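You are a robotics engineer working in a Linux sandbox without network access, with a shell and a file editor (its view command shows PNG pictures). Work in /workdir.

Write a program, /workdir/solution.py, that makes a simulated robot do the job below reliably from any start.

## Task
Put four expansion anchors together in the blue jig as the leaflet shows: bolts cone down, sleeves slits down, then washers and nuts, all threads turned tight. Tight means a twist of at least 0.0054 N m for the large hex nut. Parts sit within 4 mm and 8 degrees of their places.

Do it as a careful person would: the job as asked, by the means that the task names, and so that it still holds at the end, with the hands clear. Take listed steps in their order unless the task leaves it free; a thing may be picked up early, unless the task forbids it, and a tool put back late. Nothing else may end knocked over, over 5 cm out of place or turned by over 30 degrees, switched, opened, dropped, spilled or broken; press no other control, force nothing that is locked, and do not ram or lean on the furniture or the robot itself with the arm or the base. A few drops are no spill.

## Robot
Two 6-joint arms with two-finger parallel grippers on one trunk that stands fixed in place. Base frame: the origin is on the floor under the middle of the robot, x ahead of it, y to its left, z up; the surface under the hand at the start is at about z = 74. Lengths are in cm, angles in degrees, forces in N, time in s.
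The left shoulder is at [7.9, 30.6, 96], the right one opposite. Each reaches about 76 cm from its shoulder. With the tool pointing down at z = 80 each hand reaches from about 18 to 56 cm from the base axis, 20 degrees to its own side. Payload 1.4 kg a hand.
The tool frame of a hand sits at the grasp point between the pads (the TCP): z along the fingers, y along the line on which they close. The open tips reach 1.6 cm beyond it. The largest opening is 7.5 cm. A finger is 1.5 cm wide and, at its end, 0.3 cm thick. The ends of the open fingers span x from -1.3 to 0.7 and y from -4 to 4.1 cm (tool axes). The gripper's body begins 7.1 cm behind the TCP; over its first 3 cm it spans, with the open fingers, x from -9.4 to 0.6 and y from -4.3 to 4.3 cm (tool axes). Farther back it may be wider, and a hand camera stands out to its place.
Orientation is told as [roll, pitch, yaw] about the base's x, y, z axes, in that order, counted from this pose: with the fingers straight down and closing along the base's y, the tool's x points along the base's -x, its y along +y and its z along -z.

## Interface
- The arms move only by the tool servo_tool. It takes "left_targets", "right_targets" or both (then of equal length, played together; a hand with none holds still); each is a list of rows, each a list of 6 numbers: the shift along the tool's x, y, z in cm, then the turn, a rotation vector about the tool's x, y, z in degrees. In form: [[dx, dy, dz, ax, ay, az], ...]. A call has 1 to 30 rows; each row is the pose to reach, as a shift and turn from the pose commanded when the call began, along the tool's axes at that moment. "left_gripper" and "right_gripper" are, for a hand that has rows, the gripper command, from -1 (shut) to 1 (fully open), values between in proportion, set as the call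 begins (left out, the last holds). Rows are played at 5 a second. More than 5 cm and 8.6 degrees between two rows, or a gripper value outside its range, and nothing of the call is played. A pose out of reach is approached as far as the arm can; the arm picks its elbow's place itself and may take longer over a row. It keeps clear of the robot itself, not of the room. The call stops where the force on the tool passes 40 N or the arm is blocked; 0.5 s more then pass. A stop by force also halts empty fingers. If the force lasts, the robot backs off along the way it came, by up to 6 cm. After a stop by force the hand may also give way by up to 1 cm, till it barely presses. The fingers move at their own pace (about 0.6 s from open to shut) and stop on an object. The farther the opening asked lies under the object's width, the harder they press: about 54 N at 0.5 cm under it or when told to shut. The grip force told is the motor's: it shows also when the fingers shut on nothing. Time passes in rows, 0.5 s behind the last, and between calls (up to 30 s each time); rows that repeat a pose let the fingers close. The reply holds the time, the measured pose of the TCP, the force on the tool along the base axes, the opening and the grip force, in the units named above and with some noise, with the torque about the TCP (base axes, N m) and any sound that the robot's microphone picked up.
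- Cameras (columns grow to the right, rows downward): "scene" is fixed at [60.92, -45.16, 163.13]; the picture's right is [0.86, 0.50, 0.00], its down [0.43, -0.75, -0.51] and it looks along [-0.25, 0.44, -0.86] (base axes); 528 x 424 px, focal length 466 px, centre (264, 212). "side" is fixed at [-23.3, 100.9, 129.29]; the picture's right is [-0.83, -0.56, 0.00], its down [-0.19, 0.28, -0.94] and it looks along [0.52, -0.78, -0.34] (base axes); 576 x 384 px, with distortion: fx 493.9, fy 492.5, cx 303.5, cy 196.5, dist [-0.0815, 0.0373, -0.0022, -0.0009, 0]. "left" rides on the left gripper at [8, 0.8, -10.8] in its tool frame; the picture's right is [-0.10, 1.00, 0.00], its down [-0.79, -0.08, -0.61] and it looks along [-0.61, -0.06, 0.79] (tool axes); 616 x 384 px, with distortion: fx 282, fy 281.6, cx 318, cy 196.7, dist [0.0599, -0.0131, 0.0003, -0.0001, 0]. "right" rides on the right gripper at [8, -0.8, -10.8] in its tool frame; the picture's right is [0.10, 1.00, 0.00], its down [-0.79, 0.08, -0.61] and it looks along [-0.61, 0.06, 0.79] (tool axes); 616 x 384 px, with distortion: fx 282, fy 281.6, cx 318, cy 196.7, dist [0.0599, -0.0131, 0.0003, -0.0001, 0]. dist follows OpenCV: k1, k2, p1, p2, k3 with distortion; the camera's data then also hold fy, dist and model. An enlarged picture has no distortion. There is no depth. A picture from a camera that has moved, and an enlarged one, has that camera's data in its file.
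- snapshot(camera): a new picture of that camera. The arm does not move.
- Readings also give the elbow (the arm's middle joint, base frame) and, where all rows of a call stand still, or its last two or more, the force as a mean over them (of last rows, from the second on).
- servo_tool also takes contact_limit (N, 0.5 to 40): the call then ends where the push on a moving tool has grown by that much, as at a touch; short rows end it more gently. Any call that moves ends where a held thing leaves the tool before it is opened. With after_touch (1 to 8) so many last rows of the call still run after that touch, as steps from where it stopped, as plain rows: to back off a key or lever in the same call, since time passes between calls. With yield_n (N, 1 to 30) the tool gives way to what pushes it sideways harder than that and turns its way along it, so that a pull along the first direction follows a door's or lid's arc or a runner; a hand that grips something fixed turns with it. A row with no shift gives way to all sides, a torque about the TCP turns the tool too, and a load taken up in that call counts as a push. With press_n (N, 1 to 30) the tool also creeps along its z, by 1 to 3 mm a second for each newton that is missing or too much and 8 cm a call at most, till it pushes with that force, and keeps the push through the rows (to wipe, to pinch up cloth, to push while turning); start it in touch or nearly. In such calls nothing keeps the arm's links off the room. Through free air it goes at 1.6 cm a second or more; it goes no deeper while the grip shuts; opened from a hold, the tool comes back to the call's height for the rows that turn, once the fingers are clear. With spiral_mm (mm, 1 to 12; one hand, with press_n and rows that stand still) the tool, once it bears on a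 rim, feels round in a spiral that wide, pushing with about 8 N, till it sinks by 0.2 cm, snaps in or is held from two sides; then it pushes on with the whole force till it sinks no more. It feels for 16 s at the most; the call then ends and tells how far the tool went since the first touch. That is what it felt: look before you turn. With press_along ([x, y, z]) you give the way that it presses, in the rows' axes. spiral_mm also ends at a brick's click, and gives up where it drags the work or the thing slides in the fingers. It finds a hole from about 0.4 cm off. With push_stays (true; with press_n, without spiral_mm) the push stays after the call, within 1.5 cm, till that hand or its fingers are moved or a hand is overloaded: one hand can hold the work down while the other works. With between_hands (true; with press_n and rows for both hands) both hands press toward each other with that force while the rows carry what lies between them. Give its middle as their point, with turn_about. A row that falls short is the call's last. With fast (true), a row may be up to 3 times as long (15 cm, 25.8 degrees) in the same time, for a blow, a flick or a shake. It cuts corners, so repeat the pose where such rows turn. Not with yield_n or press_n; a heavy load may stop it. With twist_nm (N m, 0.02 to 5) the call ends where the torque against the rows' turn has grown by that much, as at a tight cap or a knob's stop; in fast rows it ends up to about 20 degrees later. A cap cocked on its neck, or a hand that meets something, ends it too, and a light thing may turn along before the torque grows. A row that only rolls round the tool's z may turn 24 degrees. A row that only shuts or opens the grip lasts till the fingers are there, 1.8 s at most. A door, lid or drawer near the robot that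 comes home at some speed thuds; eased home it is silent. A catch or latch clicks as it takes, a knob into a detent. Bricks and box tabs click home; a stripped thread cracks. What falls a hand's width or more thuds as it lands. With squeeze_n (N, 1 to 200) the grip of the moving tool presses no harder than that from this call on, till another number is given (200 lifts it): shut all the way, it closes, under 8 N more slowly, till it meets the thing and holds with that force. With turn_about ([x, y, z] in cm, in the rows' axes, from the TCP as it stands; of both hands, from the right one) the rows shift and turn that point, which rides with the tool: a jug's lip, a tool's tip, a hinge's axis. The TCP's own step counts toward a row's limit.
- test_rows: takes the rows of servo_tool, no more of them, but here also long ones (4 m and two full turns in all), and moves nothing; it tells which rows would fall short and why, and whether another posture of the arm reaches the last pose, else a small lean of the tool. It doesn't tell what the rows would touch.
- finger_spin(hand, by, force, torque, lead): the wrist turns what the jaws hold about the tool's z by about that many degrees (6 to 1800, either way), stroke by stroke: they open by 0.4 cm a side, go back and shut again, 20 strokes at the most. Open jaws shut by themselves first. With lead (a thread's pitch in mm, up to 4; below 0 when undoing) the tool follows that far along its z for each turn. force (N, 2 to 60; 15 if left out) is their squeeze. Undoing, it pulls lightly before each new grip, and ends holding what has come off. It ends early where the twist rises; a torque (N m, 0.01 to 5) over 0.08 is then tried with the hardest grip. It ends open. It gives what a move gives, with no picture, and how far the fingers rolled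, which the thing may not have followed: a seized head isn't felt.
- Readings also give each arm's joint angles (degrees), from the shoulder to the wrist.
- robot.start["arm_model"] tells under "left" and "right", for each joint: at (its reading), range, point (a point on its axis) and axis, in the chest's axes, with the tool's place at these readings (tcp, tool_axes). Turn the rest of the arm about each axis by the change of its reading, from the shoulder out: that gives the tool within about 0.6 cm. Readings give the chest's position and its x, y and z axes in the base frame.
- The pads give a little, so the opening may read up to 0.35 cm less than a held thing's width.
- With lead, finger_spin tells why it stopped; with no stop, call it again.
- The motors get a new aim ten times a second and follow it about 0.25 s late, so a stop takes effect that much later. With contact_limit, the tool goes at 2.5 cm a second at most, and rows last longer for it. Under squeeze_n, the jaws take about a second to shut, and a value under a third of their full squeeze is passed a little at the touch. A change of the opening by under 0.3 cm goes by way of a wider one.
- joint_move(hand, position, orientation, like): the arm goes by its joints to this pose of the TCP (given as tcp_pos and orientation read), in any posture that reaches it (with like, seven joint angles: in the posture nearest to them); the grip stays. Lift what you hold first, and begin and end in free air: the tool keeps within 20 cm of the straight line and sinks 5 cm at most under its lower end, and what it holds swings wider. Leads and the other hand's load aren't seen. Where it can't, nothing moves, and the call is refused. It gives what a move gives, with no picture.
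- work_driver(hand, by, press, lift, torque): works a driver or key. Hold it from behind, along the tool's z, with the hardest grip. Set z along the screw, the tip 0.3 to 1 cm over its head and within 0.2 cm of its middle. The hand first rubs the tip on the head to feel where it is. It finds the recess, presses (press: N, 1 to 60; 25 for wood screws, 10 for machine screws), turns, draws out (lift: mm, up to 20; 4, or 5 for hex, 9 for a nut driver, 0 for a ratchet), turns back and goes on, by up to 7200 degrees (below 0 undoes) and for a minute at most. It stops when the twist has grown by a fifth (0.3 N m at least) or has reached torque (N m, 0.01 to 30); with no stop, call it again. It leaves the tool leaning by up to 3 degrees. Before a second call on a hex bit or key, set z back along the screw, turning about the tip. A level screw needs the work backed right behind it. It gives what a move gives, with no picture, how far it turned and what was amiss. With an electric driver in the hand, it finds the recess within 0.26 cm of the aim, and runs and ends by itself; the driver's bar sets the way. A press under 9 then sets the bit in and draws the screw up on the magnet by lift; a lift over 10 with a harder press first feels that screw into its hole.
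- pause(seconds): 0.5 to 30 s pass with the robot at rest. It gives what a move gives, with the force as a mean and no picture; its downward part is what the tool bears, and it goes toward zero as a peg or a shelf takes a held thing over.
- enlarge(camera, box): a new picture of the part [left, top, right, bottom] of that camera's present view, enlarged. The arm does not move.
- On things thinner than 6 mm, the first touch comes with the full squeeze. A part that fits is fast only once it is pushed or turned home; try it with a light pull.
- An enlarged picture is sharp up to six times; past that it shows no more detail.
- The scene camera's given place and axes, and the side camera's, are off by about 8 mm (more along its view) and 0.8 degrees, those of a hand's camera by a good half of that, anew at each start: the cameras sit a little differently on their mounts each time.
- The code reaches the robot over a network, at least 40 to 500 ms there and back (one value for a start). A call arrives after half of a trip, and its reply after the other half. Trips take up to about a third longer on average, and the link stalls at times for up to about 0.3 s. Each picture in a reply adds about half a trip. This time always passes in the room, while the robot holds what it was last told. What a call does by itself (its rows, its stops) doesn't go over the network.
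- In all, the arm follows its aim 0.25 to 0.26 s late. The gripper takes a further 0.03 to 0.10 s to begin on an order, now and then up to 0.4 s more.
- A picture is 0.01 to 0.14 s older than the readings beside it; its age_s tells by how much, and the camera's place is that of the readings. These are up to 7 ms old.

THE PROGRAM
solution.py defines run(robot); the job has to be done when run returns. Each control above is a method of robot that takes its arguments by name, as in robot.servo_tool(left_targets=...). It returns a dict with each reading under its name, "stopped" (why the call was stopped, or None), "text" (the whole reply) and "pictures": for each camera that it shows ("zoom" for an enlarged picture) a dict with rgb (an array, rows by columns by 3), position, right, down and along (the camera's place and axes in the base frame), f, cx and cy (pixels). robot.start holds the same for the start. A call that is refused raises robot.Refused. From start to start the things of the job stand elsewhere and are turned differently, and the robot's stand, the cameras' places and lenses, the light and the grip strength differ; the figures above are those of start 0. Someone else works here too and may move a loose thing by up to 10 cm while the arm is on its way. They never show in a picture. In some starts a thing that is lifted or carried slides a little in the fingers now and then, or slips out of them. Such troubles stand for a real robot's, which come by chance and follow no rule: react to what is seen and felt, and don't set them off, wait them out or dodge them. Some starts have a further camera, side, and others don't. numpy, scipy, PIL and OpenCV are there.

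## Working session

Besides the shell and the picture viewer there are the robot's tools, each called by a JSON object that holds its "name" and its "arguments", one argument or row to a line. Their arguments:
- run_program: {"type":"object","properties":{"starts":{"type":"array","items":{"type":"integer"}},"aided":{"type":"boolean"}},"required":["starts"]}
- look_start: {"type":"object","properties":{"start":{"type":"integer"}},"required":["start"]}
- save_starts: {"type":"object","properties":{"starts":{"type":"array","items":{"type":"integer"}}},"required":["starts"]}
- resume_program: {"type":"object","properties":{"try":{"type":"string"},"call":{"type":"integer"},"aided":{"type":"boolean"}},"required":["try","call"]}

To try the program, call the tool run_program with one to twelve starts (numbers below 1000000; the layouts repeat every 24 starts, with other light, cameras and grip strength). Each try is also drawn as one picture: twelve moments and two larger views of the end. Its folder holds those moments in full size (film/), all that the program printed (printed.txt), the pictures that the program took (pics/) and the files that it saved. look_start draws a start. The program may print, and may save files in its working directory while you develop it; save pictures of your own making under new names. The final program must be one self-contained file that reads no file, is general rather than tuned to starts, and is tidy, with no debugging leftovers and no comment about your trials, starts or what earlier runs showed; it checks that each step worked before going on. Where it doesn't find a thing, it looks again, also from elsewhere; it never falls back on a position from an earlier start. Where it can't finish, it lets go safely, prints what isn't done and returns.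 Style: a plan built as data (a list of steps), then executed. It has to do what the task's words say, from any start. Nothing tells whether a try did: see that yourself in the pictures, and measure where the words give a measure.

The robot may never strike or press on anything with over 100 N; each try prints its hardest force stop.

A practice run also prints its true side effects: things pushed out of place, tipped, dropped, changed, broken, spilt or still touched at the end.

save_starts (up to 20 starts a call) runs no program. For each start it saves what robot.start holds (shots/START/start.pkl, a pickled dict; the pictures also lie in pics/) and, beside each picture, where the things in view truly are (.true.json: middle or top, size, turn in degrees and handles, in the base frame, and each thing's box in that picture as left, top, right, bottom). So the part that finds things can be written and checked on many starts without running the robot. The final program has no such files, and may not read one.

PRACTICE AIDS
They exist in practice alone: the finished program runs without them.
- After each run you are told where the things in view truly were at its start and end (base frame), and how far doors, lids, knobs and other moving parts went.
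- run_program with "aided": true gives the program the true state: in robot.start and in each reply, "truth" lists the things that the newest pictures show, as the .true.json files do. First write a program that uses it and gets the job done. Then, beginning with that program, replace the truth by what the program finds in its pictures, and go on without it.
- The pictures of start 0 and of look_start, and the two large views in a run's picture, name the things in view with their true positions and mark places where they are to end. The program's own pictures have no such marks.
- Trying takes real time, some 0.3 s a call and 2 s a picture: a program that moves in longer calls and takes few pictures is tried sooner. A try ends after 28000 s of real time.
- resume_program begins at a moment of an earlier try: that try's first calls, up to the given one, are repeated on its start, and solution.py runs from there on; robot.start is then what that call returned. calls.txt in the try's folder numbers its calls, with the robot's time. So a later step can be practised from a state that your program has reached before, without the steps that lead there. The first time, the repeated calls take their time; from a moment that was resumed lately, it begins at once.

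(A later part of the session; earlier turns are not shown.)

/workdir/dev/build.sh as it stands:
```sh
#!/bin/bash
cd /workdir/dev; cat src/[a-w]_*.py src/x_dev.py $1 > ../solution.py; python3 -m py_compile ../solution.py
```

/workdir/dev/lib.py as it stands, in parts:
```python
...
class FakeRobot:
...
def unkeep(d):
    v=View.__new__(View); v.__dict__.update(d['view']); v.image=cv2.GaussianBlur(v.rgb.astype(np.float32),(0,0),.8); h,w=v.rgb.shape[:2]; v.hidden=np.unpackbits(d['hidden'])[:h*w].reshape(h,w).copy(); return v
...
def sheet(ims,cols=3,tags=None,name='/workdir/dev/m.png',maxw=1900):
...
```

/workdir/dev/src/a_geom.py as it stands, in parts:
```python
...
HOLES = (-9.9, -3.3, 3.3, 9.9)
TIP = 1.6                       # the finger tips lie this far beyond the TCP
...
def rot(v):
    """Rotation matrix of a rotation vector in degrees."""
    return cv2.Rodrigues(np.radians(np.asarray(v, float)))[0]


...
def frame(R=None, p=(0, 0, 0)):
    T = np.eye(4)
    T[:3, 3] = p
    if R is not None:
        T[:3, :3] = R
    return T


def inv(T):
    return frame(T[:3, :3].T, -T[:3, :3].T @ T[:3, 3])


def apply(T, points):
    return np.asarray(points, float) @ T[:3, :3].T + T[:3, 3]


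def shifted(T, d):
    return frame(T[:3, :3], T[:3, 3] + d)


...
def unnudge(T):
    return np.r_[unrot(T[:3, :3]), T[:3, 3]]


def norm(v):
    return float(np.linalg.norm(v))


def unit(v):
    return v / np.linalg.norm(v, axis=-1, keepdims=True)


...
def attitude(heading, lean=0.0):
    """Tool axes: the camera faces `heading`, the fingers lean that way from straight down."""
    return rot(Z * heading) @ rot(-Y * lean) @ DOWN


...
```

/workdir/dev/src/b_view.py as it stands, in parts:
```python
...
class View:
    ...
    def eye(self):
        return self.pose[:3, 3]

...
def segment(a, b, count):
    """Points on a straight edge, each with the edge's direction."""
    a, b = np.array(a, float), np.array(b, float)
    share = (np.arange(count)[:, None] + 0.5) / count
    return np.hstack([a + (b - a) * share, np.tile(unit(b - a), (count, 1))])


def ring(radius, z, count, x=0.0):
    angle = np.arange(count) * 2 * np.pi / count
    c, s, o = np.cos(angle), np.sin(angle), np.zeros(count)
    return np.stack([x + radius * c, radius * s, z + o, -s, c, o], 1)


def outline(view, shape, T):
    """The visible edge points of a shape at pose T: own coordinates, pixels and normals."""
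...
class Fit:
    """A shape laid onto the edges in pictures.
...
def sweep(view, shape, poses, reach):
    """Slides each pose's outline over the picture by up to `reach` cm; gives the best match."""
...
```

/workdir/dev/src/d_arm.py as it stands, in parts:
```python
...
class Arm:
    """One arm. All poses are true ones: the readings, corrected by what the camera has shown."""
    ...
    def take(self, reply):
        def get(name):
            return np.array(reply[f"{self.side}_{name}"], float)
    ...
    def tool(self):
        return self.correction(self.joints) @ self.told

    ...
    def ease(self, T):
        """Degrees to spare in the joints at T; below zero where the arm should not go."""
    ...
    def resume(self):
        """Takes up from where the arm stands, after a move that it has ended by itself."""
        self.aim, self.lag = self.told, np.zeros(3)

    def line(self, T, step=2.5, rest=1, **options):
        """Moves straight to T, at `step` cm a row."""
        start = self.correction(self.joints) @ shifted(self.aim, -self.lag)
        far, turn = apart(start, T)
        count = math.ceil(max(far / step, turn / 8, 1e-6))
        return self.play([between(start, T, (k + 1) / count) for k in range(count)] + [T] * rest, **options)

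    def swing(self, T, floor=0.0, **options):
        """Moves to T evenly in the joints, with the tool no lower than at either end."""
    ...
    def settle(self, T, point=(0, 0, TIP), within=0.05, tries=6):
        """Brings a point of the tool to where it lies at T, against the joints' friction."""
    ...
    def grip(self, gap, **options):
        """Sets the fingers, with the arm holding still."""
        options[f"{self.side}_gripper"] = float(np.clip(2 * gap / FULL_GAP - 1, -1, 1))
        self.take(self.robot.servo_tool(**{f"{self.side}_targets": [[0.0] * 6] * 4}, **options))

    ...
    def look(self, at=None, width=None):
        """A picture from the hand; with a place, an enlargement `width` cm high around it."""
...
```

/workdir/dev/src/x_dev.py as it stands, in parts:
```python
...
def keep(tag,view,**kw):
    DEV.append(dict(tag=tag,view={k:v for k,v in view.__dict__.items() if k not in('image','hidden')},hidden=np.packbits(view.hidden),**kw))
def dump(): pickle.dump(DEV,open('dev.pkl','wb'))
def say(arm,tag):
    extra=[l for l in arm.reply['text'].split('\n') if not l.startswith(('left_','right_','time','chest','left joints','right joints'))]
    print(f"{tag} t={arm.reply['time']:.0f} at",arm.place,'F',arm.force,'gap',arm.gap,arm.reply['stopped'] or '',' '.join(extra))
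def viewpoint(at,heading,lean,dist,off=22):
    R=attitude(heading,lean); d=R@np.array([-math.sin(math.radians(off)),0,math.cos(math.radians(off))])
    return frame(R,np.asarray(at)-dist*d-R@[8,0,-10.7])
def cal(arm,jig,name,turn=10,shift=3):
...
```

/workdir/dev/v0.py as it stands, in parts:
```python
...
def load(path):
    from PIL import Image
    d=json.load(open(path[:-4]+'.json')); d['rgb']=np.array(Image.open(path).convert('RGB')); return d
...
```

View /workdir/runs/007_start0/film.png

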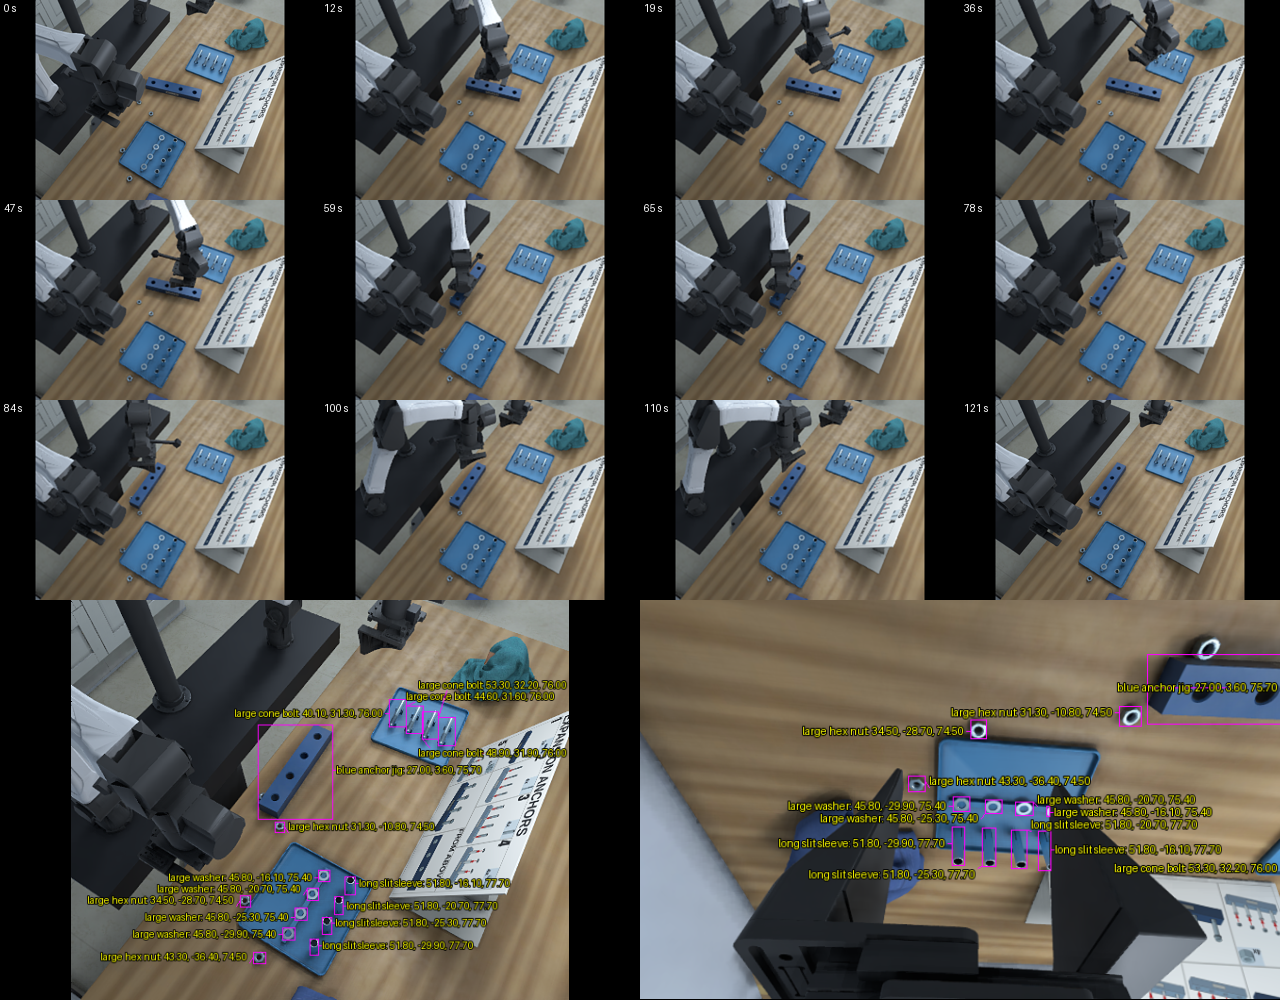

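```bash
cd /workdir; cat > dev/t7.py <<'E'
import json,glob,pickle,numpy as np
np.set_printoptions(suppress=True,precision=0,linewidth=200)
for n in range(24):
    th={}
    for f in glob.glob(f'shots/{n}/pics/*.true.json'):
        d=json.load(open(f)); 
        L=d if isinstance(d,list) else d.get('things',d)
        for t in L: th[(t['name'],tuple(np.round(t['centre'],1)))]=t
    T=list(th.values())
    j=[t for t in T if 'jig' in t['name']][0]
    c=np.array(j['centre'][:2]); u=np.array([np.cos(np.radians(j['yaw'])),np.sin(np.radians(j['yaw']))])
    H=[c+u*h for h in(-9.9,9.9)]
    def ds(P,b): 
        d=[np.linalg.norm(np.array(p[:2])-b) for p in P]; return f'{min(d):.0f}-{max(d):.0f}'
    g=lambda s:[t['centre'] for t in T if s in t['name']]
    l,r=np.array([6,30.]),np.array([6,-30.])
    print(n,'jig',c,int(j['yaw']),'L',ds(H,l),'R',ds(H,r),'| bolts',np.mean(g('bolt'),0)[:2],'L',ds(g('bolt'),l),'| wash',np.mean(g('washer'),0)[:2],'L',ds(g('washer'),l),'R',ds(g('washer'),r),'| sl L',ds(g('sleeve'),l),'R',ds(g('sleeve'),r),'| nuts',*[np.array(p[:2]) for p in g('nut')])
E
python3 dev/t7.py
```

```text
0 jig [38.  7.] 14 L 34-47 R 42-58 | bolts [47. 32.] L 34-47 | wash [ 46. -23.] L 61-72 R 40-42 | sl L 65-75 R 46-48 | nuts [ 43. -36.] [36. -8.] [ 34. -29.]
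1 jig [36. 37.] 177 L 22-41 R 71-78 | bolts [46. 55.] L 42-53 | wash [45. -3.] L 47-56 R 44-52 | sl L 52-60 R 50-57 | nuts [38. 27.] [36. 15.] [ 38. -19.]
2 jig [42. 12.] 94 L 36-46 R 49-63 | bolts [41. 43.] L 32-44 | wash [ 41. -13.] L 50-61 R 36-42 | sl L 54-64 R 42-47 | nuts [31.  2.] [ 52. -15.] [30. -8.]
3 jig [39. 18.] -84 L 32-40 R 51-66 | bolts [51. 45.] L 41-54 | wash [ 50. -13.] L 57-66 R 45-50 | sl L 62-70 R 50-55 | nuts [55. 16.] [64. -9.] [53.  2.]
4 jig [36. 18.] -33 L 23-42 R 57-57 | bolts [41. 40.] L 30-43 | wash [ 41. -18.] L 54-65 R 35-40 | sl L 58-68 R 41-45 | nuts [ 52. -24.] [26.  0.] [46.  3.]
5 jig [32. 21.] -75 L 24-34 R 51-65 | bolts [46. 50.] L 39-51 | wash [46. -8.] L 51-60 R 43-50 | sl L 56-64 R 49-55 | nuts [48. 15.] [ 39. -20.] [49. 20.]
6 jig [42. 24.] 142 L 28-46 R 65-66 | bolts [46. 49.] L 39-50 | wash [46. -8.] L 51-60 R 43-49 | sl L 55-64 R 48-54 | nuts [24. -2.] [32. -2.] [39.  5.]
7 jig [35. 28.] 173 L 19-39 R 62-69 | bolts [46. 46.] L 37-49 | wash [ 47. -12.] L 54-64 R 42-48 | sl L 59-68 R 48-53 | nuts [ 33. -20.] [ 31. -13.] [52. 16.]
8 jig [43. 30.] 170 L 27-46 R 67-74 | bolts [51. 49.] L 43-55 | wash [51. -7.] L 54-63 R 48-53 | sl L 58-67 R 54-59 | nuts [45. 12.] [59.  8.] [36. -9.]
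9 jig [34. 12.] 180 L 26-42 R 46-57 | bolts [46. 47.] L 37-50 | wash [46. -8.] L 51-60 R 43-49 | sl L 55-64 R 48-54 | nuts [36. 33.] [53. 15.] [ 31. -13.]
10 jig [40. 11.] -168 L 32-46 R 46-61 | bolts [47. 48.] L 38-50 | wash [46. -8.] L 51-60 R 43-49 | sl L 55-64 R 48-54 | nuts [ 27. -20.] [ 60. -14.] [32.  1.]
11 jig [51.  8.] 78 L 48-53 R 51-67 | bolts [50. 37.] L 39-51 | wash [ 51. -18.] L 61-71 R 45-49 | sl L 65-75 R 51-54 | nuts [31.  4.] [ 36. -14.] [38. 13.]
12 jig [30. -5.] 92 L 34-51 R 28-42 | bolts [46. 48.] L 38-50 | wash [46. -8.] L 51-60 R 43-49 | sl L 55-64 R 48-54 | nuts [41.  9.] [50.  4.] [53. 12.]
13 jig [42. 18.] -148 L 32-45 R 51-69 | bolts [52. 41.] L 41-54 | wash [ 50. -18.] L 60-70 R 45-49 | sl L 65-74 R 51-54 | nuts [ 34. -15.] [48.  6.] [ 62. -26.]
14 jig [37. 21.] -4 L 23-42 R 56-65 | bolts [46. 37.] L 34-47 | wash [ 46. -18.] L 57-68 R 40-44 | sl L 62-71 R 46-50 | nuts [50.  8.] [37. -0.] [ 29. -26.]
15 jig [38. 17.] 90 L 32-39 R 49-65 | bolts [51. 48.] L 42-55 | wash [50. -8.] L 54-63 R 46-52 | sl L 59-67 R 52-58 | nuts [ 49. -23.] [58. 12.] [46. 14.]
16 jig [37.  2.] 125 L 32-52 R 44-47 | bolts [52. 34.] L 39-52 | wash [ 51. -23.] L 64-75 R 45-47 | sl L 69-79 R 51-53 | nuts [52. -2.] [ 66. -22.] [ 43. -32.]
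17 jig [42. 15.] -167 L 31-47 R 50-65 | bolts [51. 46.] L 41-54 | wash [ 51. -12.] L 57-67 R 47-52 | sl L 61-71 R 53-57 | nuts [ 41. -26.] [44.  4.] [ 65. -11.]
18 jig [34. 16.] -114 L 32-33 R 44-63 | bolts [46. 42.] L 35-48 | wash [ 44. -13.] L 53-63 R 40-45 | sl L 57-67 R 46-51 | nuts [ 57. -21.] [40.  0.] [28. -9.]
19 jig [40. 18.] -169 L 28-45 R 52-66 | bolts [51. 37.] L 39-52 | wash [ 51. -18.] L 61-71 R 45-49 | sl L 65-75 R 51-54 | nuts [ 29. -10.] [55.  7.] [48. -2.]
20 jig [41.  6.] -16 L 33-51 R 47-56 | bolts [45. 38.] L 34-47 | wash [ 46. -18.] L 57-68 R 40-44 | sl L 62-71 R 46-50 | nuts [44. 20.] [ 30. -26.] [47. -3.]
21 jig [30. 21.] 129 L 18-35 R 53-61 | bolts [47. 46.] L 38-50 | wash [ 46. -13.] L 54-64 R 41-46 | sl L 58-68 R 47-52 | nuts [50.  6.] [ 65. -12.] [ 57. -13.]
22 jig [39. 28.] 103 L 31-37 R 59-74 | bolts [41. 56.] L 38-49 | wash [40. -3.] L 43-53 R 40-48 | sl L 48-57 R 45-53 | nuts [48. 32.] [24. -9.] [26. 20.]
23 jig [43. 24.] 81 L 38-38 R 57-75 | bolts [46. 49.] L 38-50 | wash [46. -8.] L 51-60 R 43-49 | sl L 55-64 R 48-54 | nuts [31. 24.] [56.  6.] [44.  4.]
```

```bash
cd /workdir; ls runs/005_start0/pics runs/006_start0/pics | tr '\n' ' '; tail -5 runs/007_start0/calls.txt | cut -c1-200; ls runs/007_start0; cat dev/mont.py
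```

```text
runs/005_start0/pics: 000_left.json 000_left.png 000_right.json 000_right.png 000_scene.json 000_scene.png 000_side.json 000_side.png 002_left.json 002_left.png 005_left.json 005_left.png 007_left.json 007_left.png 009_left.json 009_left.png 012_left.json 012_left.png 015_left.json 015_left.png 017_left.json 017_left.png 020_left.json 020_left.png 022_left.json 022_left.png 024_left.json 024_left.png 027_left.json 027_left.png 029_left.json 029_left.png 032_left.json 032_left.png 034_left.json 034_left.png 036_left.json 036_left.png 037_zoom.json 037_zoom.png 039_zoom.json 039_zoom.png 041_left.json 041_left.png 042_zoom.json 042_zoom.png 045_left.json 045_left.png 046_zoom.json 046_zoom.png 050_right.json 050_right.png 052_right.json 052_right.png 055_right.json 055_right.png 057_right.json 057_right.png 059_right.json 059_right.png 062_right.json 062_right.png 065_right.json 065_right.png 067_right.json 067_right.png 068_zoom.json 068_zoom.png 071_right.json 071_right.png 072_zoom.json 072_zoom.png 074_right.json 074_right.png 075_zoom.json 075_zoom.png 078_zoom.json 078_zoom.png 080_zoom.json 080_zoom.png 082_zoom.json 082_zoom.png  runs/006_start0/pics: 000_left.json 000_left.png 000_right.json 000_right.png 000_scene.json 000_scene.png 000_side.json 000_side.png 003_left.json 003_left.png 006_left.json 006_left.png 008_left.json 008_left.png 010_left.json 010_left.png 013_left.json 013_left.png 015_left.json 015_left.png 017_left.json 017_left.png 019_left.json 019_left.png 022_left.json 022_left.png 024_left.json 024_left.png 026_left.json 026_left.png 029_left.json 029_left.png 031_left.json 031_left.png 033_left.json 033_left.png 035_left.json 035_left.png 038_left.json 038_left.png 040_left.json 040_left.png 042_left.json 042_left.png 044_left.json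 044_left.png 047_left.json 047_left.png 049_left.json 049_left.png 051_left.json 051_left.png 053_left.json 053_left.png 056_left.json 056_left.png 058_left.json 058_left.png 060_left.json 060_left.png 062_left.json 062_left.png 065_left.json 065_left.png 067_left.json 067_left.png 069_left.json 069_left.png 071_left.json 071_left.png 074_left.json 074_left.png 076_left.json 076_left.png 078_left.json 078_left.png 080_left.json 080_left.png 083_left.json 083_left.png 085_left.json 085_left.png 087_left.json 087_left.png 089_left.json 089_left.png 092_left.json 092_left.png 094_left.json 094_left.png 096_left.json 096_left.png 098_left.json 098_left.png 101_left.json 101_left.png 105_right.json 105_right.png 106_zoom.json 106_zoom.png 108_zoom.json 108_zoom.png 110_zoom.json 110_zoom.png 48 104.5 s snapshot
49 109.6 s servo_tool
50 113.4 s servo_tool
51 113.7 s snapshot
52 120.9 s servo_tool
cal.pkl
calls.txt
dev.pkl
film
film.png
pics
printed.txt
solution.py
import sys,math
from PIL import Image, ImageDraw
out=sys.argv[1]; cols=int(sys.argv[2]); fs=sys.argv[3:]
ims=[Image.open(f).convert('RGB') for f in fs]
w=max(i.width for i in ims); h=max(i.height for i in ims)
rows=math.ceil(len(ims)/cols)
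M=Image.new('RGB',(w*cols,h*rows))
for k,i in enumerate(ims):
    ImageDraw.Draw(i).text((3,3),fs[k].split('/')[-1],fill=(255,255,0))
    M.paste(i,(k%cols*w,k//cols*h))
if M.width>2000: M=M.resize((2000,int(M.height*2000/M.width)),Image.LANCZOS)
M.save(out)
```

```bash
cd /workdir/runs/005_start0/pics; python3 ../../../dev/mont.py ../../../dev/m.png 3 036_left.png 037_zoom.png 039_zoom.png 041_left.png 042_zoom.png 046_zoom.png 068_zoom.png 072_zoom.png 075_zoom.png 078_zoom.png 080_zoom.png 082_zoom.png
```

```text
(no output)
```

View /workdir/dev/m.png

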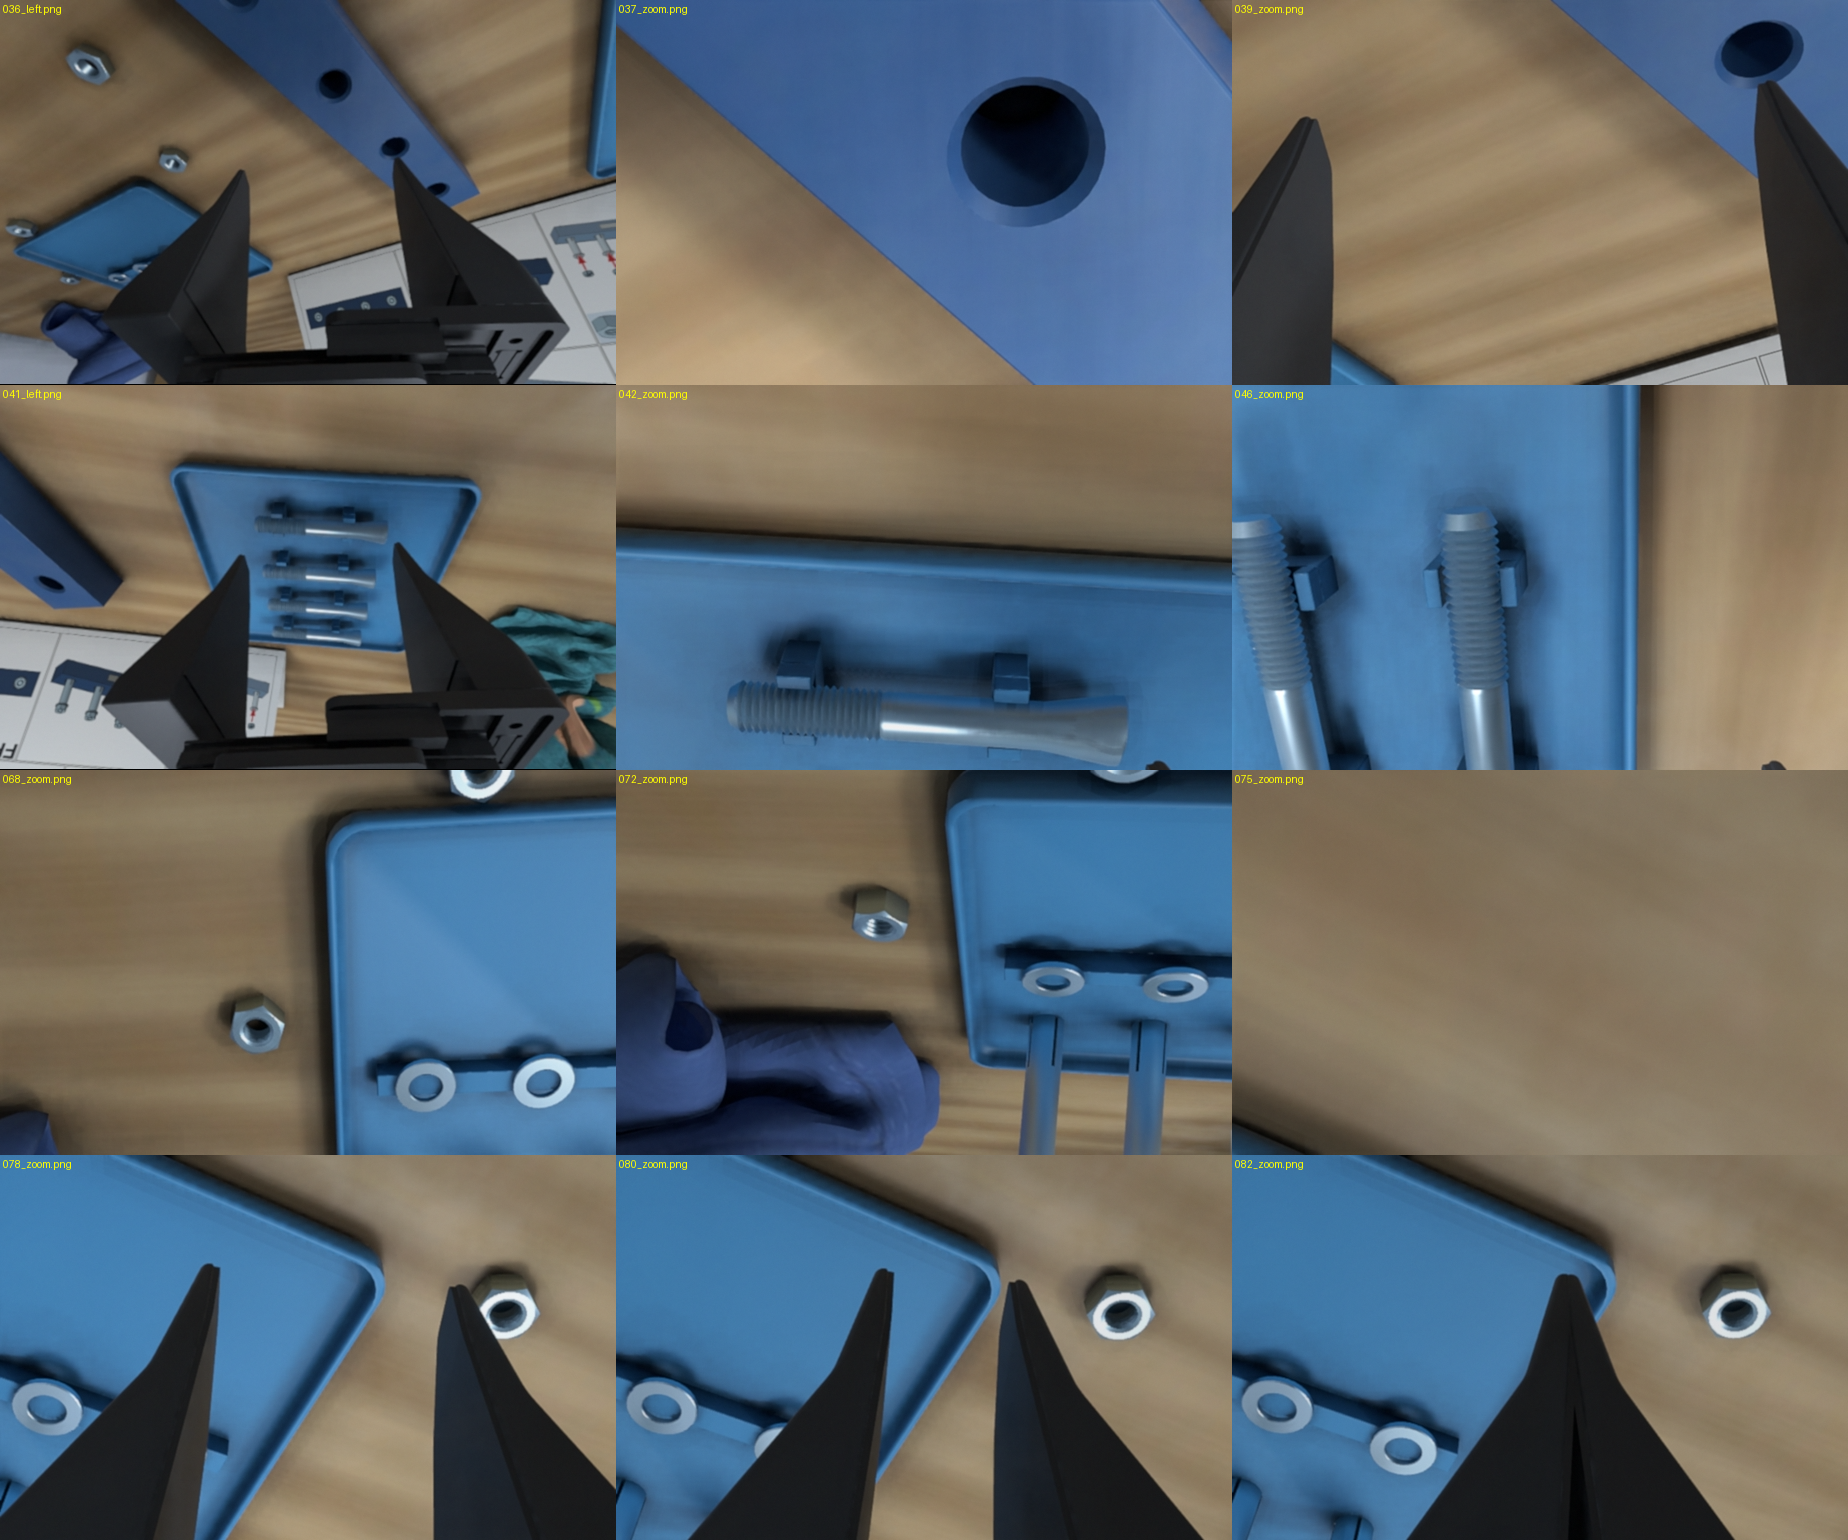

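```bash
cd /workdir; cat >> dev/src/x_dev.py <<'E'
class _Start:
    def __init__(s,st): s.start=st
def revive(robot,path):
    d=pickle.load(open(path,'rb')); arms=[]
    for side in('left','right'):
        a=Arm.__new__(Arm); a.__dict__.update(d[side]); a.robot=robot; arms.append(a)
    return arms+[d]
def stash(L,R,name='state.pkl',**kw):
    pickle.dump({a.side:{k:v for k,v in a.__dict__.items() if k not in('robot','reply')} for a in(L,R)}|kw,open(name,'wb'))
def tr(robot,name,cam='scene'):
    return [t for t in robot.snapshot(camera=cam)['truth'] if name in t['name']]
def facing(arm,at,dist,headings,leans,off=22):
    return max((viewpoint(at,h,l,dist,off) for h in headings for l in leans),key=arm.ease)
E
cat > dev/t8.py <<'E'
exec(open('/workdir/dev/lib.py').read())
rb=FakeRobot(0); L,R=Arm(rb,'left'),Arm(rb,'right')
print('bolt insertion: fingers bearing vs ease')
for jx in(24,28,33):
  for dip in(35,45):
    for b in range(-180,1,15):
        Rr=attitude(b+180,-(90-dip))
        print(f'{min(L.ease(frame(Rr,(jx,y,z))) for y in(-9.9,9.9) for z in (80,86)):4.0f}',end='')
    print('  jx',jx,'dip',dip)
print('pick')
for p in[(34,38),(40,31),(58,47),(53,56),(36,56),(58,34)]:
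    print(p,[[int(L.ease(frame(rot(Y*t)@attitude(90+dy,l),(*p,76.)))) for t in(0,-15,-30)] for l in (35,45) for dy in(-10,10)])
E
python3 dev/t8.py
```

```text
bolt insertion: fingers bearing vs ease
 -90 -17  13  26   3 -20 -38  -7 -15 -20 -31 -39 -42  jx 24 dip 35
 -90  -3  20  27   5 -16 -35  -6 -14 -18 -26 -33 -36  jx 24 dip 45
 -90 -90   2  19  10 -15 -34 -49 -61-209 -11 -19 -22  jx 28 dip 35
 -90 -90  10  26  11 -11 -30 -47 -61 -58  -6 -13 -16  jx 28 dip 45
 -90 -90 -90   9  17  -8 -29 -45 -58 -53 -55 -37 -15  jx 33 dip 35
 -90 -90 -90  17  17  -5 -25 -42 -58 -51 -54 -34 -13  jx 33 dip 45
pick
(34, 38) [[36, 21, 8], [20, 21, 16], [35, 21, 9], [12, 12, 12]]
(40, 31) [[30, 28, 26], [6, 5, 3], [23, 21, 20], [-1, -4, -7]]
(58, 47) [[24, 52, 52], [-90, 30, 30], [33, 48, 51], [-90, 27, 26]]
(53, 56) [[39, 61, 62], [19, 43, 42], [49, 56, 56], [24, 41, 40]]
(36, 56) [[52, 40, 30], [55, 47, 36], [45, 34, 26], [46, 44, 33]]
(58, 34) [[24, 37, 37], [-90, 13, 13], [26, 34, 35], [-90, 6, 6]]
```

```bash
cd /workdir; cat > dev/exp2.py <<'E'
def run(robot):
    st=_Start(pickle.load(open('/workdir/shots/0/start.pkl','rb')))
    L,R=Arm(st,'left'),Arm(st,'right'); c=pickle.load(open('/workdir/runs/007_start0/cal.pkl','rb'))
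    for a in(L,R):
        a.robot=robot; a.errors,a.mount,a.seat=c[a.side]; a.take(robot.start); a.resume()
    jig=c['jig']; off=np.array([-.13,.87,0])
    try:
        L.look(); R.look()
        for k,(bx,by) in enumerate([(40.1,31.3),(44.6,31.6)]):
            B=frame(rot(Z*94.6),np.array([bx,by,76.0])+off)   # x toward the cone
            Rg=B[:3,:3]@attitude(0,40)
            G=frame(Rg,apply(B,(-0.3,0,-1.15))-Rg@[.48,0,TIP])
            H=shifted(G,Z*5)
            L.swing(shifted(G,Z*12),gap=2.8); L.line(H); L.settle(H); say(L,'hover')
            keep('hover',L.look(),T=B); keep('hoverz',L.look(B[:3,3],8),T=B)
            L.line(shifted(G,Z*2),1); L.settle(shifted(G,Z*2)); keep('lowz',L.look(B[:3,3],8),T=B)
            L.line(G,.7); L.settle(G); say(L,'at')
            L.grip(0); say(L,'shut'); held=inv(L.tool)@B
            keep('held',L.look(B[:3,3],8),T=B)
            L.line(shifted(G,Z*12),1.5); say(L,'lift')
            hole=apply(jig,(HOLES[k],0,0))
            Rb=rot(Z*-135)@rot(Y*90)@rot(X*180)
            Rb=max([rot(Z*b)@rot(Y*90) for b in range(0,360,5)],key=lambda r:L.ease(frame(r,hole+Z*5.2)@inv(held)))
            P=frame(Rb,hole+Z*4.5)@inv(held); print('ease',L.ease(P),P[:3,2])
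            L.swing(shifted(P,Z*8)); L.line(shifted(P,Z*.8),1.5); L.settle(shifted(P,Z*.8)); say(L,'over')
            keep('over',L.look(),T=L.tool@held); keep('overz',L.look(hole+Z*4,10),T=L.tool@held)
            if k==0:
                V=facing(R,hole+Z*2,22,range(90,181,15),(30,45,60)); print('ease',R.ease(V)); R.swing(V)
            keep('watch',R.look(),T=L.tool@held); keep('watchz',R.look(hole+Z*3,10),T=L.tool@held)
            print(tr(robot,'bolt')[k], (L.tool@held)[:3,3]-off)
            ok=L.line(shifted(P,-Z*2.2),.4,contact_limit=8); say(L,f'in {ok}'); print((L.tool@held)[:3,3])
            keep('inz',R.look(hole+Z*3,10))
            L.grip(3); L.line(shifted(L.tool,-5*L.tool[:3,2]+2*Z)); L.line(shifted(L.tool,8*Z))
            keep('donez',R.look(hole+Z*3,10))
        L.swing(frame(attitude(0),(30,32,96)))
        stash(L,R,jig=jig)
    finally: dump()
E
dev/build.sh exp2.py
```

```text
(no output)
```

{"name": "resume_program", "arguments": {
  "try": "runs/007_start0",
  "call": 52,
  "aided": true
}}

```text
start 0: the program crashed; ended at 239 s after 93 calls; force stops 0; side effects: none; picture: runs/008_start0/film.png
truly, at the start (base frame, cm): blue anchor jig middle [38.5, 7.4, 75.7], turned 14.0 degrees; large cone bolt middle [40.1, 31.3, 76.0], turned 4.0 degrees; long slit sleeve middle [51.8, -16.1, 77.7], turned -90.0 degrees; large washer middle [45.8, -16.1, 75.4], turned -90.0 degrees; large cone bolt middle [44.6, 31.6, 76.0], turned -176.0 degrees; long slit sleeve middle [51.8, -20.7, 77.7], turned -70.0 degrees; large washer middle [45.8, -20.7, 75.4], turned -90.0 degrees; large cone bolt middle [48.9, 31.9, 76.0], turned 4.0 degrees; long slit sleeve middle [51.8, -25.3, 77.7], turned -50.0 degrees; large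 washer middle [45.8, -25.3, 75.4], turned -90.0 degrees; large cone bolt middle [53.3, 32.2, 76.0], turned 4.0 degrees; long slit sleeve middle [51.8, -29.9, 77.7], turned -30.0 degrees; large washer middle [45.8, -29.9, 75.4], turned -90.0 degrees; large hex nut middle [43.3, -36.4, 74.5], turned -78.0 degrees; large hex nut middle [35.8, -8.5, 74.5], turned 117.0 degrees; large hex nut middle [34.5, -28.7, 74.5], turned -110.0 degrees
truly, at the end (base frame, cm): blue anchor jig middle [27.4, 3.4, 75.7], turned -88.0 degrees; large cone bolt middle [27.7, -6.5, 79.3], turned -122.0 degrees; long slit sleeve middle [51.8, -16.1, 77.7], turned -90.0 degrees; large washer middle [45.8, -16.1, 75.4], turned -90.0 degrees; large cone bolt middle [27.5, 0.1, 79.3], turned -146.0 degrees; long slit sleeve middle [51.8, -20.7, 77.7], turned -70.0 degrees; large washer middle [45.8, -20.7, 75.4], turned -90.0 degrees; large cone bolt middle [49.1, 32.0, 76.0], turned 4.0 degrees; long slit sleeve middle [51.8, -25.3, 77.7], turned -50.0 degrees; large washer middle [45.8, -25.3, 75.4], turned -90.0 degrees; large cone bolt middle [53.5, 32.3, 76.0], turned 4.0 degrees; long slit sleeve middle [51.8, -29.9, 77.7], turned -30.0 degrees; large washer middle [45.8, -29.9, 75.4], turned -90.0 degrees; large hex nut middle [43.3, -36.4, 74.5], turned -78.0 degrees; large hex nut middle [30.1, -11.2, 74.5], turned -179.0 degrees; large hex nut middle [34.5, -28.7, 74.5], turned -110.0 degrees
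hover t=130 at [40.02 31.21 81.37] F [-0.2  0.   0.5] gap 2.82  
at t=144 at [40.1  31.2  76.45] F [ 0.7 -1.3  3.6] gap 2.78  
shut t=146 at [39.87 31.27 76.43] F [ 0.3 -0.3  2.2] gap 1.05  
lift t=149 at [39.43 31.33 87.73] F [ 0.   0.4 -0.4] gap 1.05  
ease 34.501050603056456 [-0.54 -0.54 -0.64]
over t=162 at [27.42 -5.12 83.66] F [ 0.2 -0.2 -0.4] gap 1.05  
ease 37.1540764920415
{'name': 'large cone bolt', 'centre': [27.7, -5.9, 82.3], 'size': [1.6, 1.6, 9.0], 'yaw': -122.0, 'tilt': 2, 'foot_top_z': [77.7, 86.8]} [27.37 -6.4  82.76]
in True t=172 at [27.5  -5.51 81.57] F [-1.1 -1.8 -1.9] gap 1.05  
[27.31 -5.96 80.69]
hover t=190 at [44.51 31.62 81.32] F [-0.6  0.2 -1.2] gap 2.75  
at t=207 at [44.6  31.53 76.43] F [ 1.4 -1.4  3.7] gap 2.75  
shut t=208 at [44.44 31.54 76.45] F [ 1.9 -0.5  3.5] gap 1.03  
lift t=212 at [44.08 31.61 87.38] F [ 0.  -0.7 -1.4] gap 1.03  
ease 36.58911225517045 [-0.54 -0.54 -0.64]
over t=225 at [27.31  1.47 83.72] F [ 0.6 -0.6 -0.5] gap 1.03  
{'name': 'large cone bolt', 'centre': [27.6, 0.7, 82.3], 'size': [1.6, 1.6, 9.0], 'yaw': -147.0, 'tilt': 2, 'foot_top_z': [77.8, 86.8]} [27.21  0.21 82.79]
in True t=230 at [27.31  1.12 81.65] F [-1.1 -0.1 -0.9] gap 1.03  
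[27.06  0.7  80.73]
Traceback (most recent call last):
  File "solution.py", line 746, in run
    stash(L,R,jig=jig)
    ~~~~~^^^^^^^^^^^^^
  File "solution.py", line 706, in stash
    pickle.dump({a.side:{k:v for k,v in a.__dict__.items() if k not in('robot','reply')} for a in(L,R)}|kw,open(name,'wb'))
    ~~~~~~~~~~~^^^^^^^^^^^^^^^^^^^^^^^^^^^^^^^^^^^^^^^^^^^^^^^^^^^^^^^^^^^^^^^^^^^^^^^^^^^^^^^^^^^^^^^^^^^^^^^^^^^^^^^^^^^^
_pickle.PicklingError: Can't pickle <class '<run_path>.View'>: import of module '<run_path>' failed
```

```bash
cd /workdir; cat > dev/show.py <<'E'
import sys
exec(open('/workdir/dev/lib.py').read())
D=pickle.load(open(glob_:=_g.glob(f'/workdir/runs/{int(sys.argv[1]):03d}_*/dev.pkl')[0],'rb'))
a,b=(int(sys.argv[2]),int(sys.argv[3])) if len(sys.argv)>3 else (0,99)
ds=list(enumerate(D))[a:b]
if len(sys.argv)>4: ds=[(i,d) for i,d in ds if any(d['tag']==t for t in sys.argv[4].split(','))]
sheet([d['view']['rgb'] for i,d in ds],3 if len(ds)<10 else 4,[f"{i} {d['tag']}" for i,d in ds],maxw=1600)
E
python3 dev/show.py 8 0 12
```

```text
(no output)
```

View /workdir/dev/m.png

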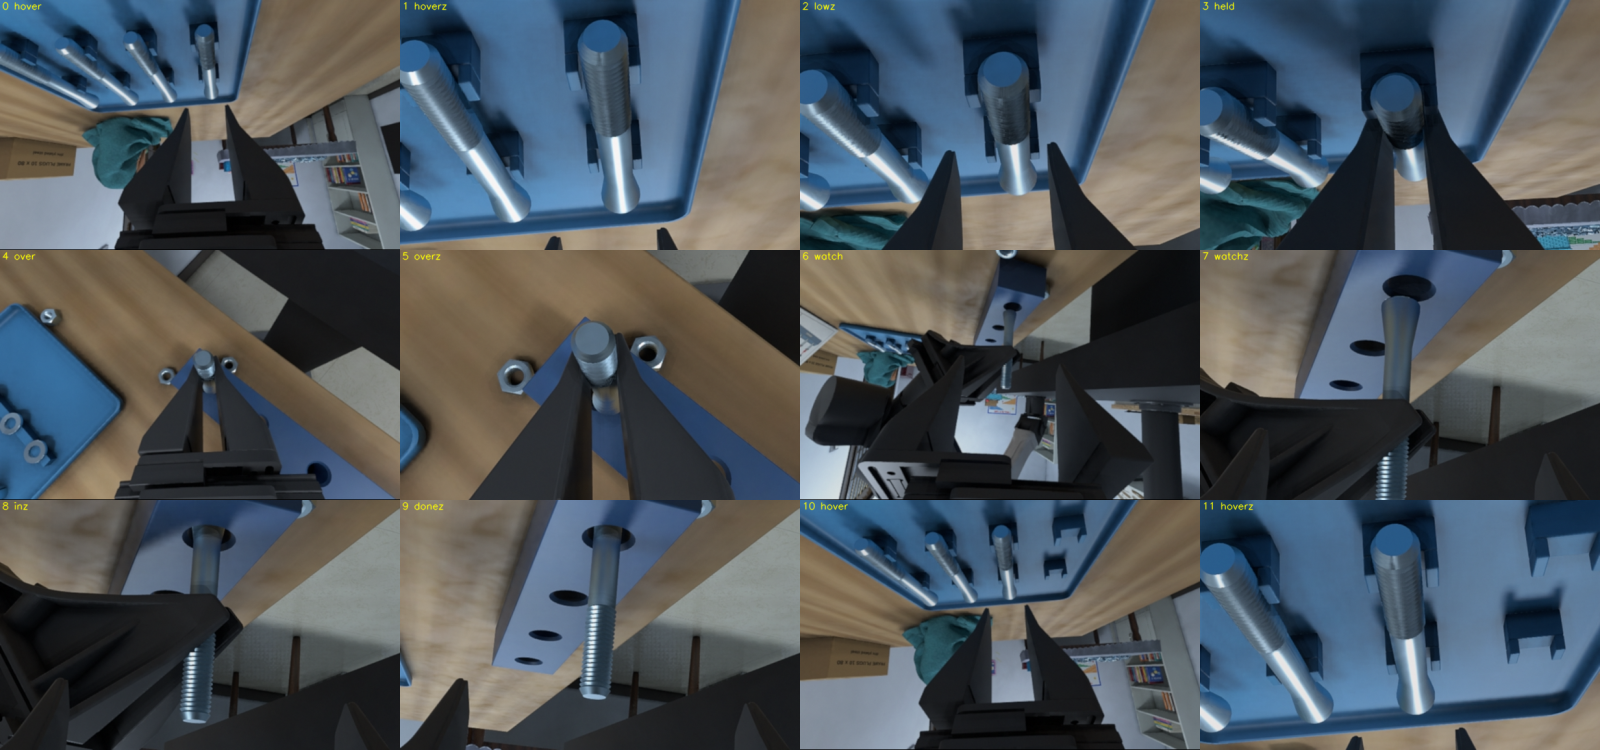

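```bash
cd /workdir; cat >> dev/src/c_shapes.py <<'E'


def lathe(profile, rings, density=6):
    """A turned part. `profile` is its closed section as (radius, height), counter-clockwise;
    `rings` are the corners of it that show as lines."""
    profile = np.array(profile, float)
    section = np.zeros((2400, 300), np.uint8)
    cv2.fillPoly(section, [np.round(profile * 200 + [0, 200]).astype(np.int32)], 1)
    section[:, 0] = section[:, 1]
    section = cv2.erode(section, np.ones((3, 3), np.uint8))
    lines = np.vstack([ring(r, z, int(5 * density)) for r, z in rings])
    steps = np.geomspace(0.03, 10, 45)[:, None, None]

    def shape(eye):
        edges, away, side = [lines], math.hypot(*eye[:2]), math.atan2(eye[1], eye[0])
        for (r0, z0), (r1, z1) in zip(profile, profile[1:]):
            facing = (r0 + (r1 - r0) / max(z1 - z0, 1e-6) * (eye[2] - z0)) / away
            if z1 - z0 > 0.2 and abs(facing) < 1:
                for angle in (side - math.acos(facing), side + math.acos(facing)):
                    c, s = math.cos(angle), math.sin(angle)
                    seen = (z1 - z0) * away / norm(eye - (0, 0, z0))
                    edges.append(segment((r0 * c, r0 * s, z0), (r1 * c, r1 * s, z1),
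                                         math.ceil(density * seen)))
        edges = np.vstack(edges)
        way = edges[:, :3] + steps * unit(eye - edges[:, :3])
        rows = np.clip(way[..., 2] * 200 + 200.5, 0, 2399).astype(int)
        columns = np.clip(np.hypot(way[..., 0], way[..., 1]) * 200 + 0.5, 0, 299).astype(int)
        return edges[~section[rows, columns].any(0)]
    return shape
E
cat > dev/t9.py <<'E'
exec(open('/workdir/dev/lib.py').read())
D=pickle.load(open('runs/008_start0/dev.pkl','rb'))
BOLT=lathe([(0,0),(.8,0),(.8,.25),(.6,1.9),(.6,5.6),(.58,8.85),(.46,9),(0,9)],[(.8,0),(.6,5.6),(.46,9)])
ims=[]
for i in(1,3,7,9):
    d=D[i]; v=unkeep(d)
    if i==9:
        T=frame(None,(27.3,-5.5,74.8))
    else: T=d['T']@frame(rot(Y*-90),(4.5,0,0))
    s,g=sweep(v,BOLT,[T],1.); f=Fit(v,BOLT,g,[3,3,0,.5,.5,.5],(10,7,5,3,3),2); print(s,f.score,f.count,unnudge(inv(T)@f.pose))
    im=cv2.resize(v.rgb,None,fx=2.5,fy=2.5,interpolation=cv2.INTER_CUBIC); P=outline(v,BOLT,f.pose)[1]
    for p in P: cv2.circle(im,tuple(np.round((p+.5)*2.5-.5).astype(int)),1,(255,0,0),-1)
    c=int(P[:,0].mean()*2.5); ims.append(im[:,c-190:c+190])
sheet(ims,4)
E
python3 dev/t9.py
```

```text
0.3441491373875928 0.25 112 [-1.33 -0.89  0.    0.88  0.49 -0.38]
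0.3183072427449896 0.46875 32 [-0.7   1.61  0.    0.39  0.14 -0.13]
0.31415071944469747 0.3333333333333333 123 [-0.36 -0.05 -0.    0.13  0.12 -0.87]
0.3979254434591008 0.6058394160583942 137 [-0.46  0.61  0.   -0.3   0.27 -0.54]
```

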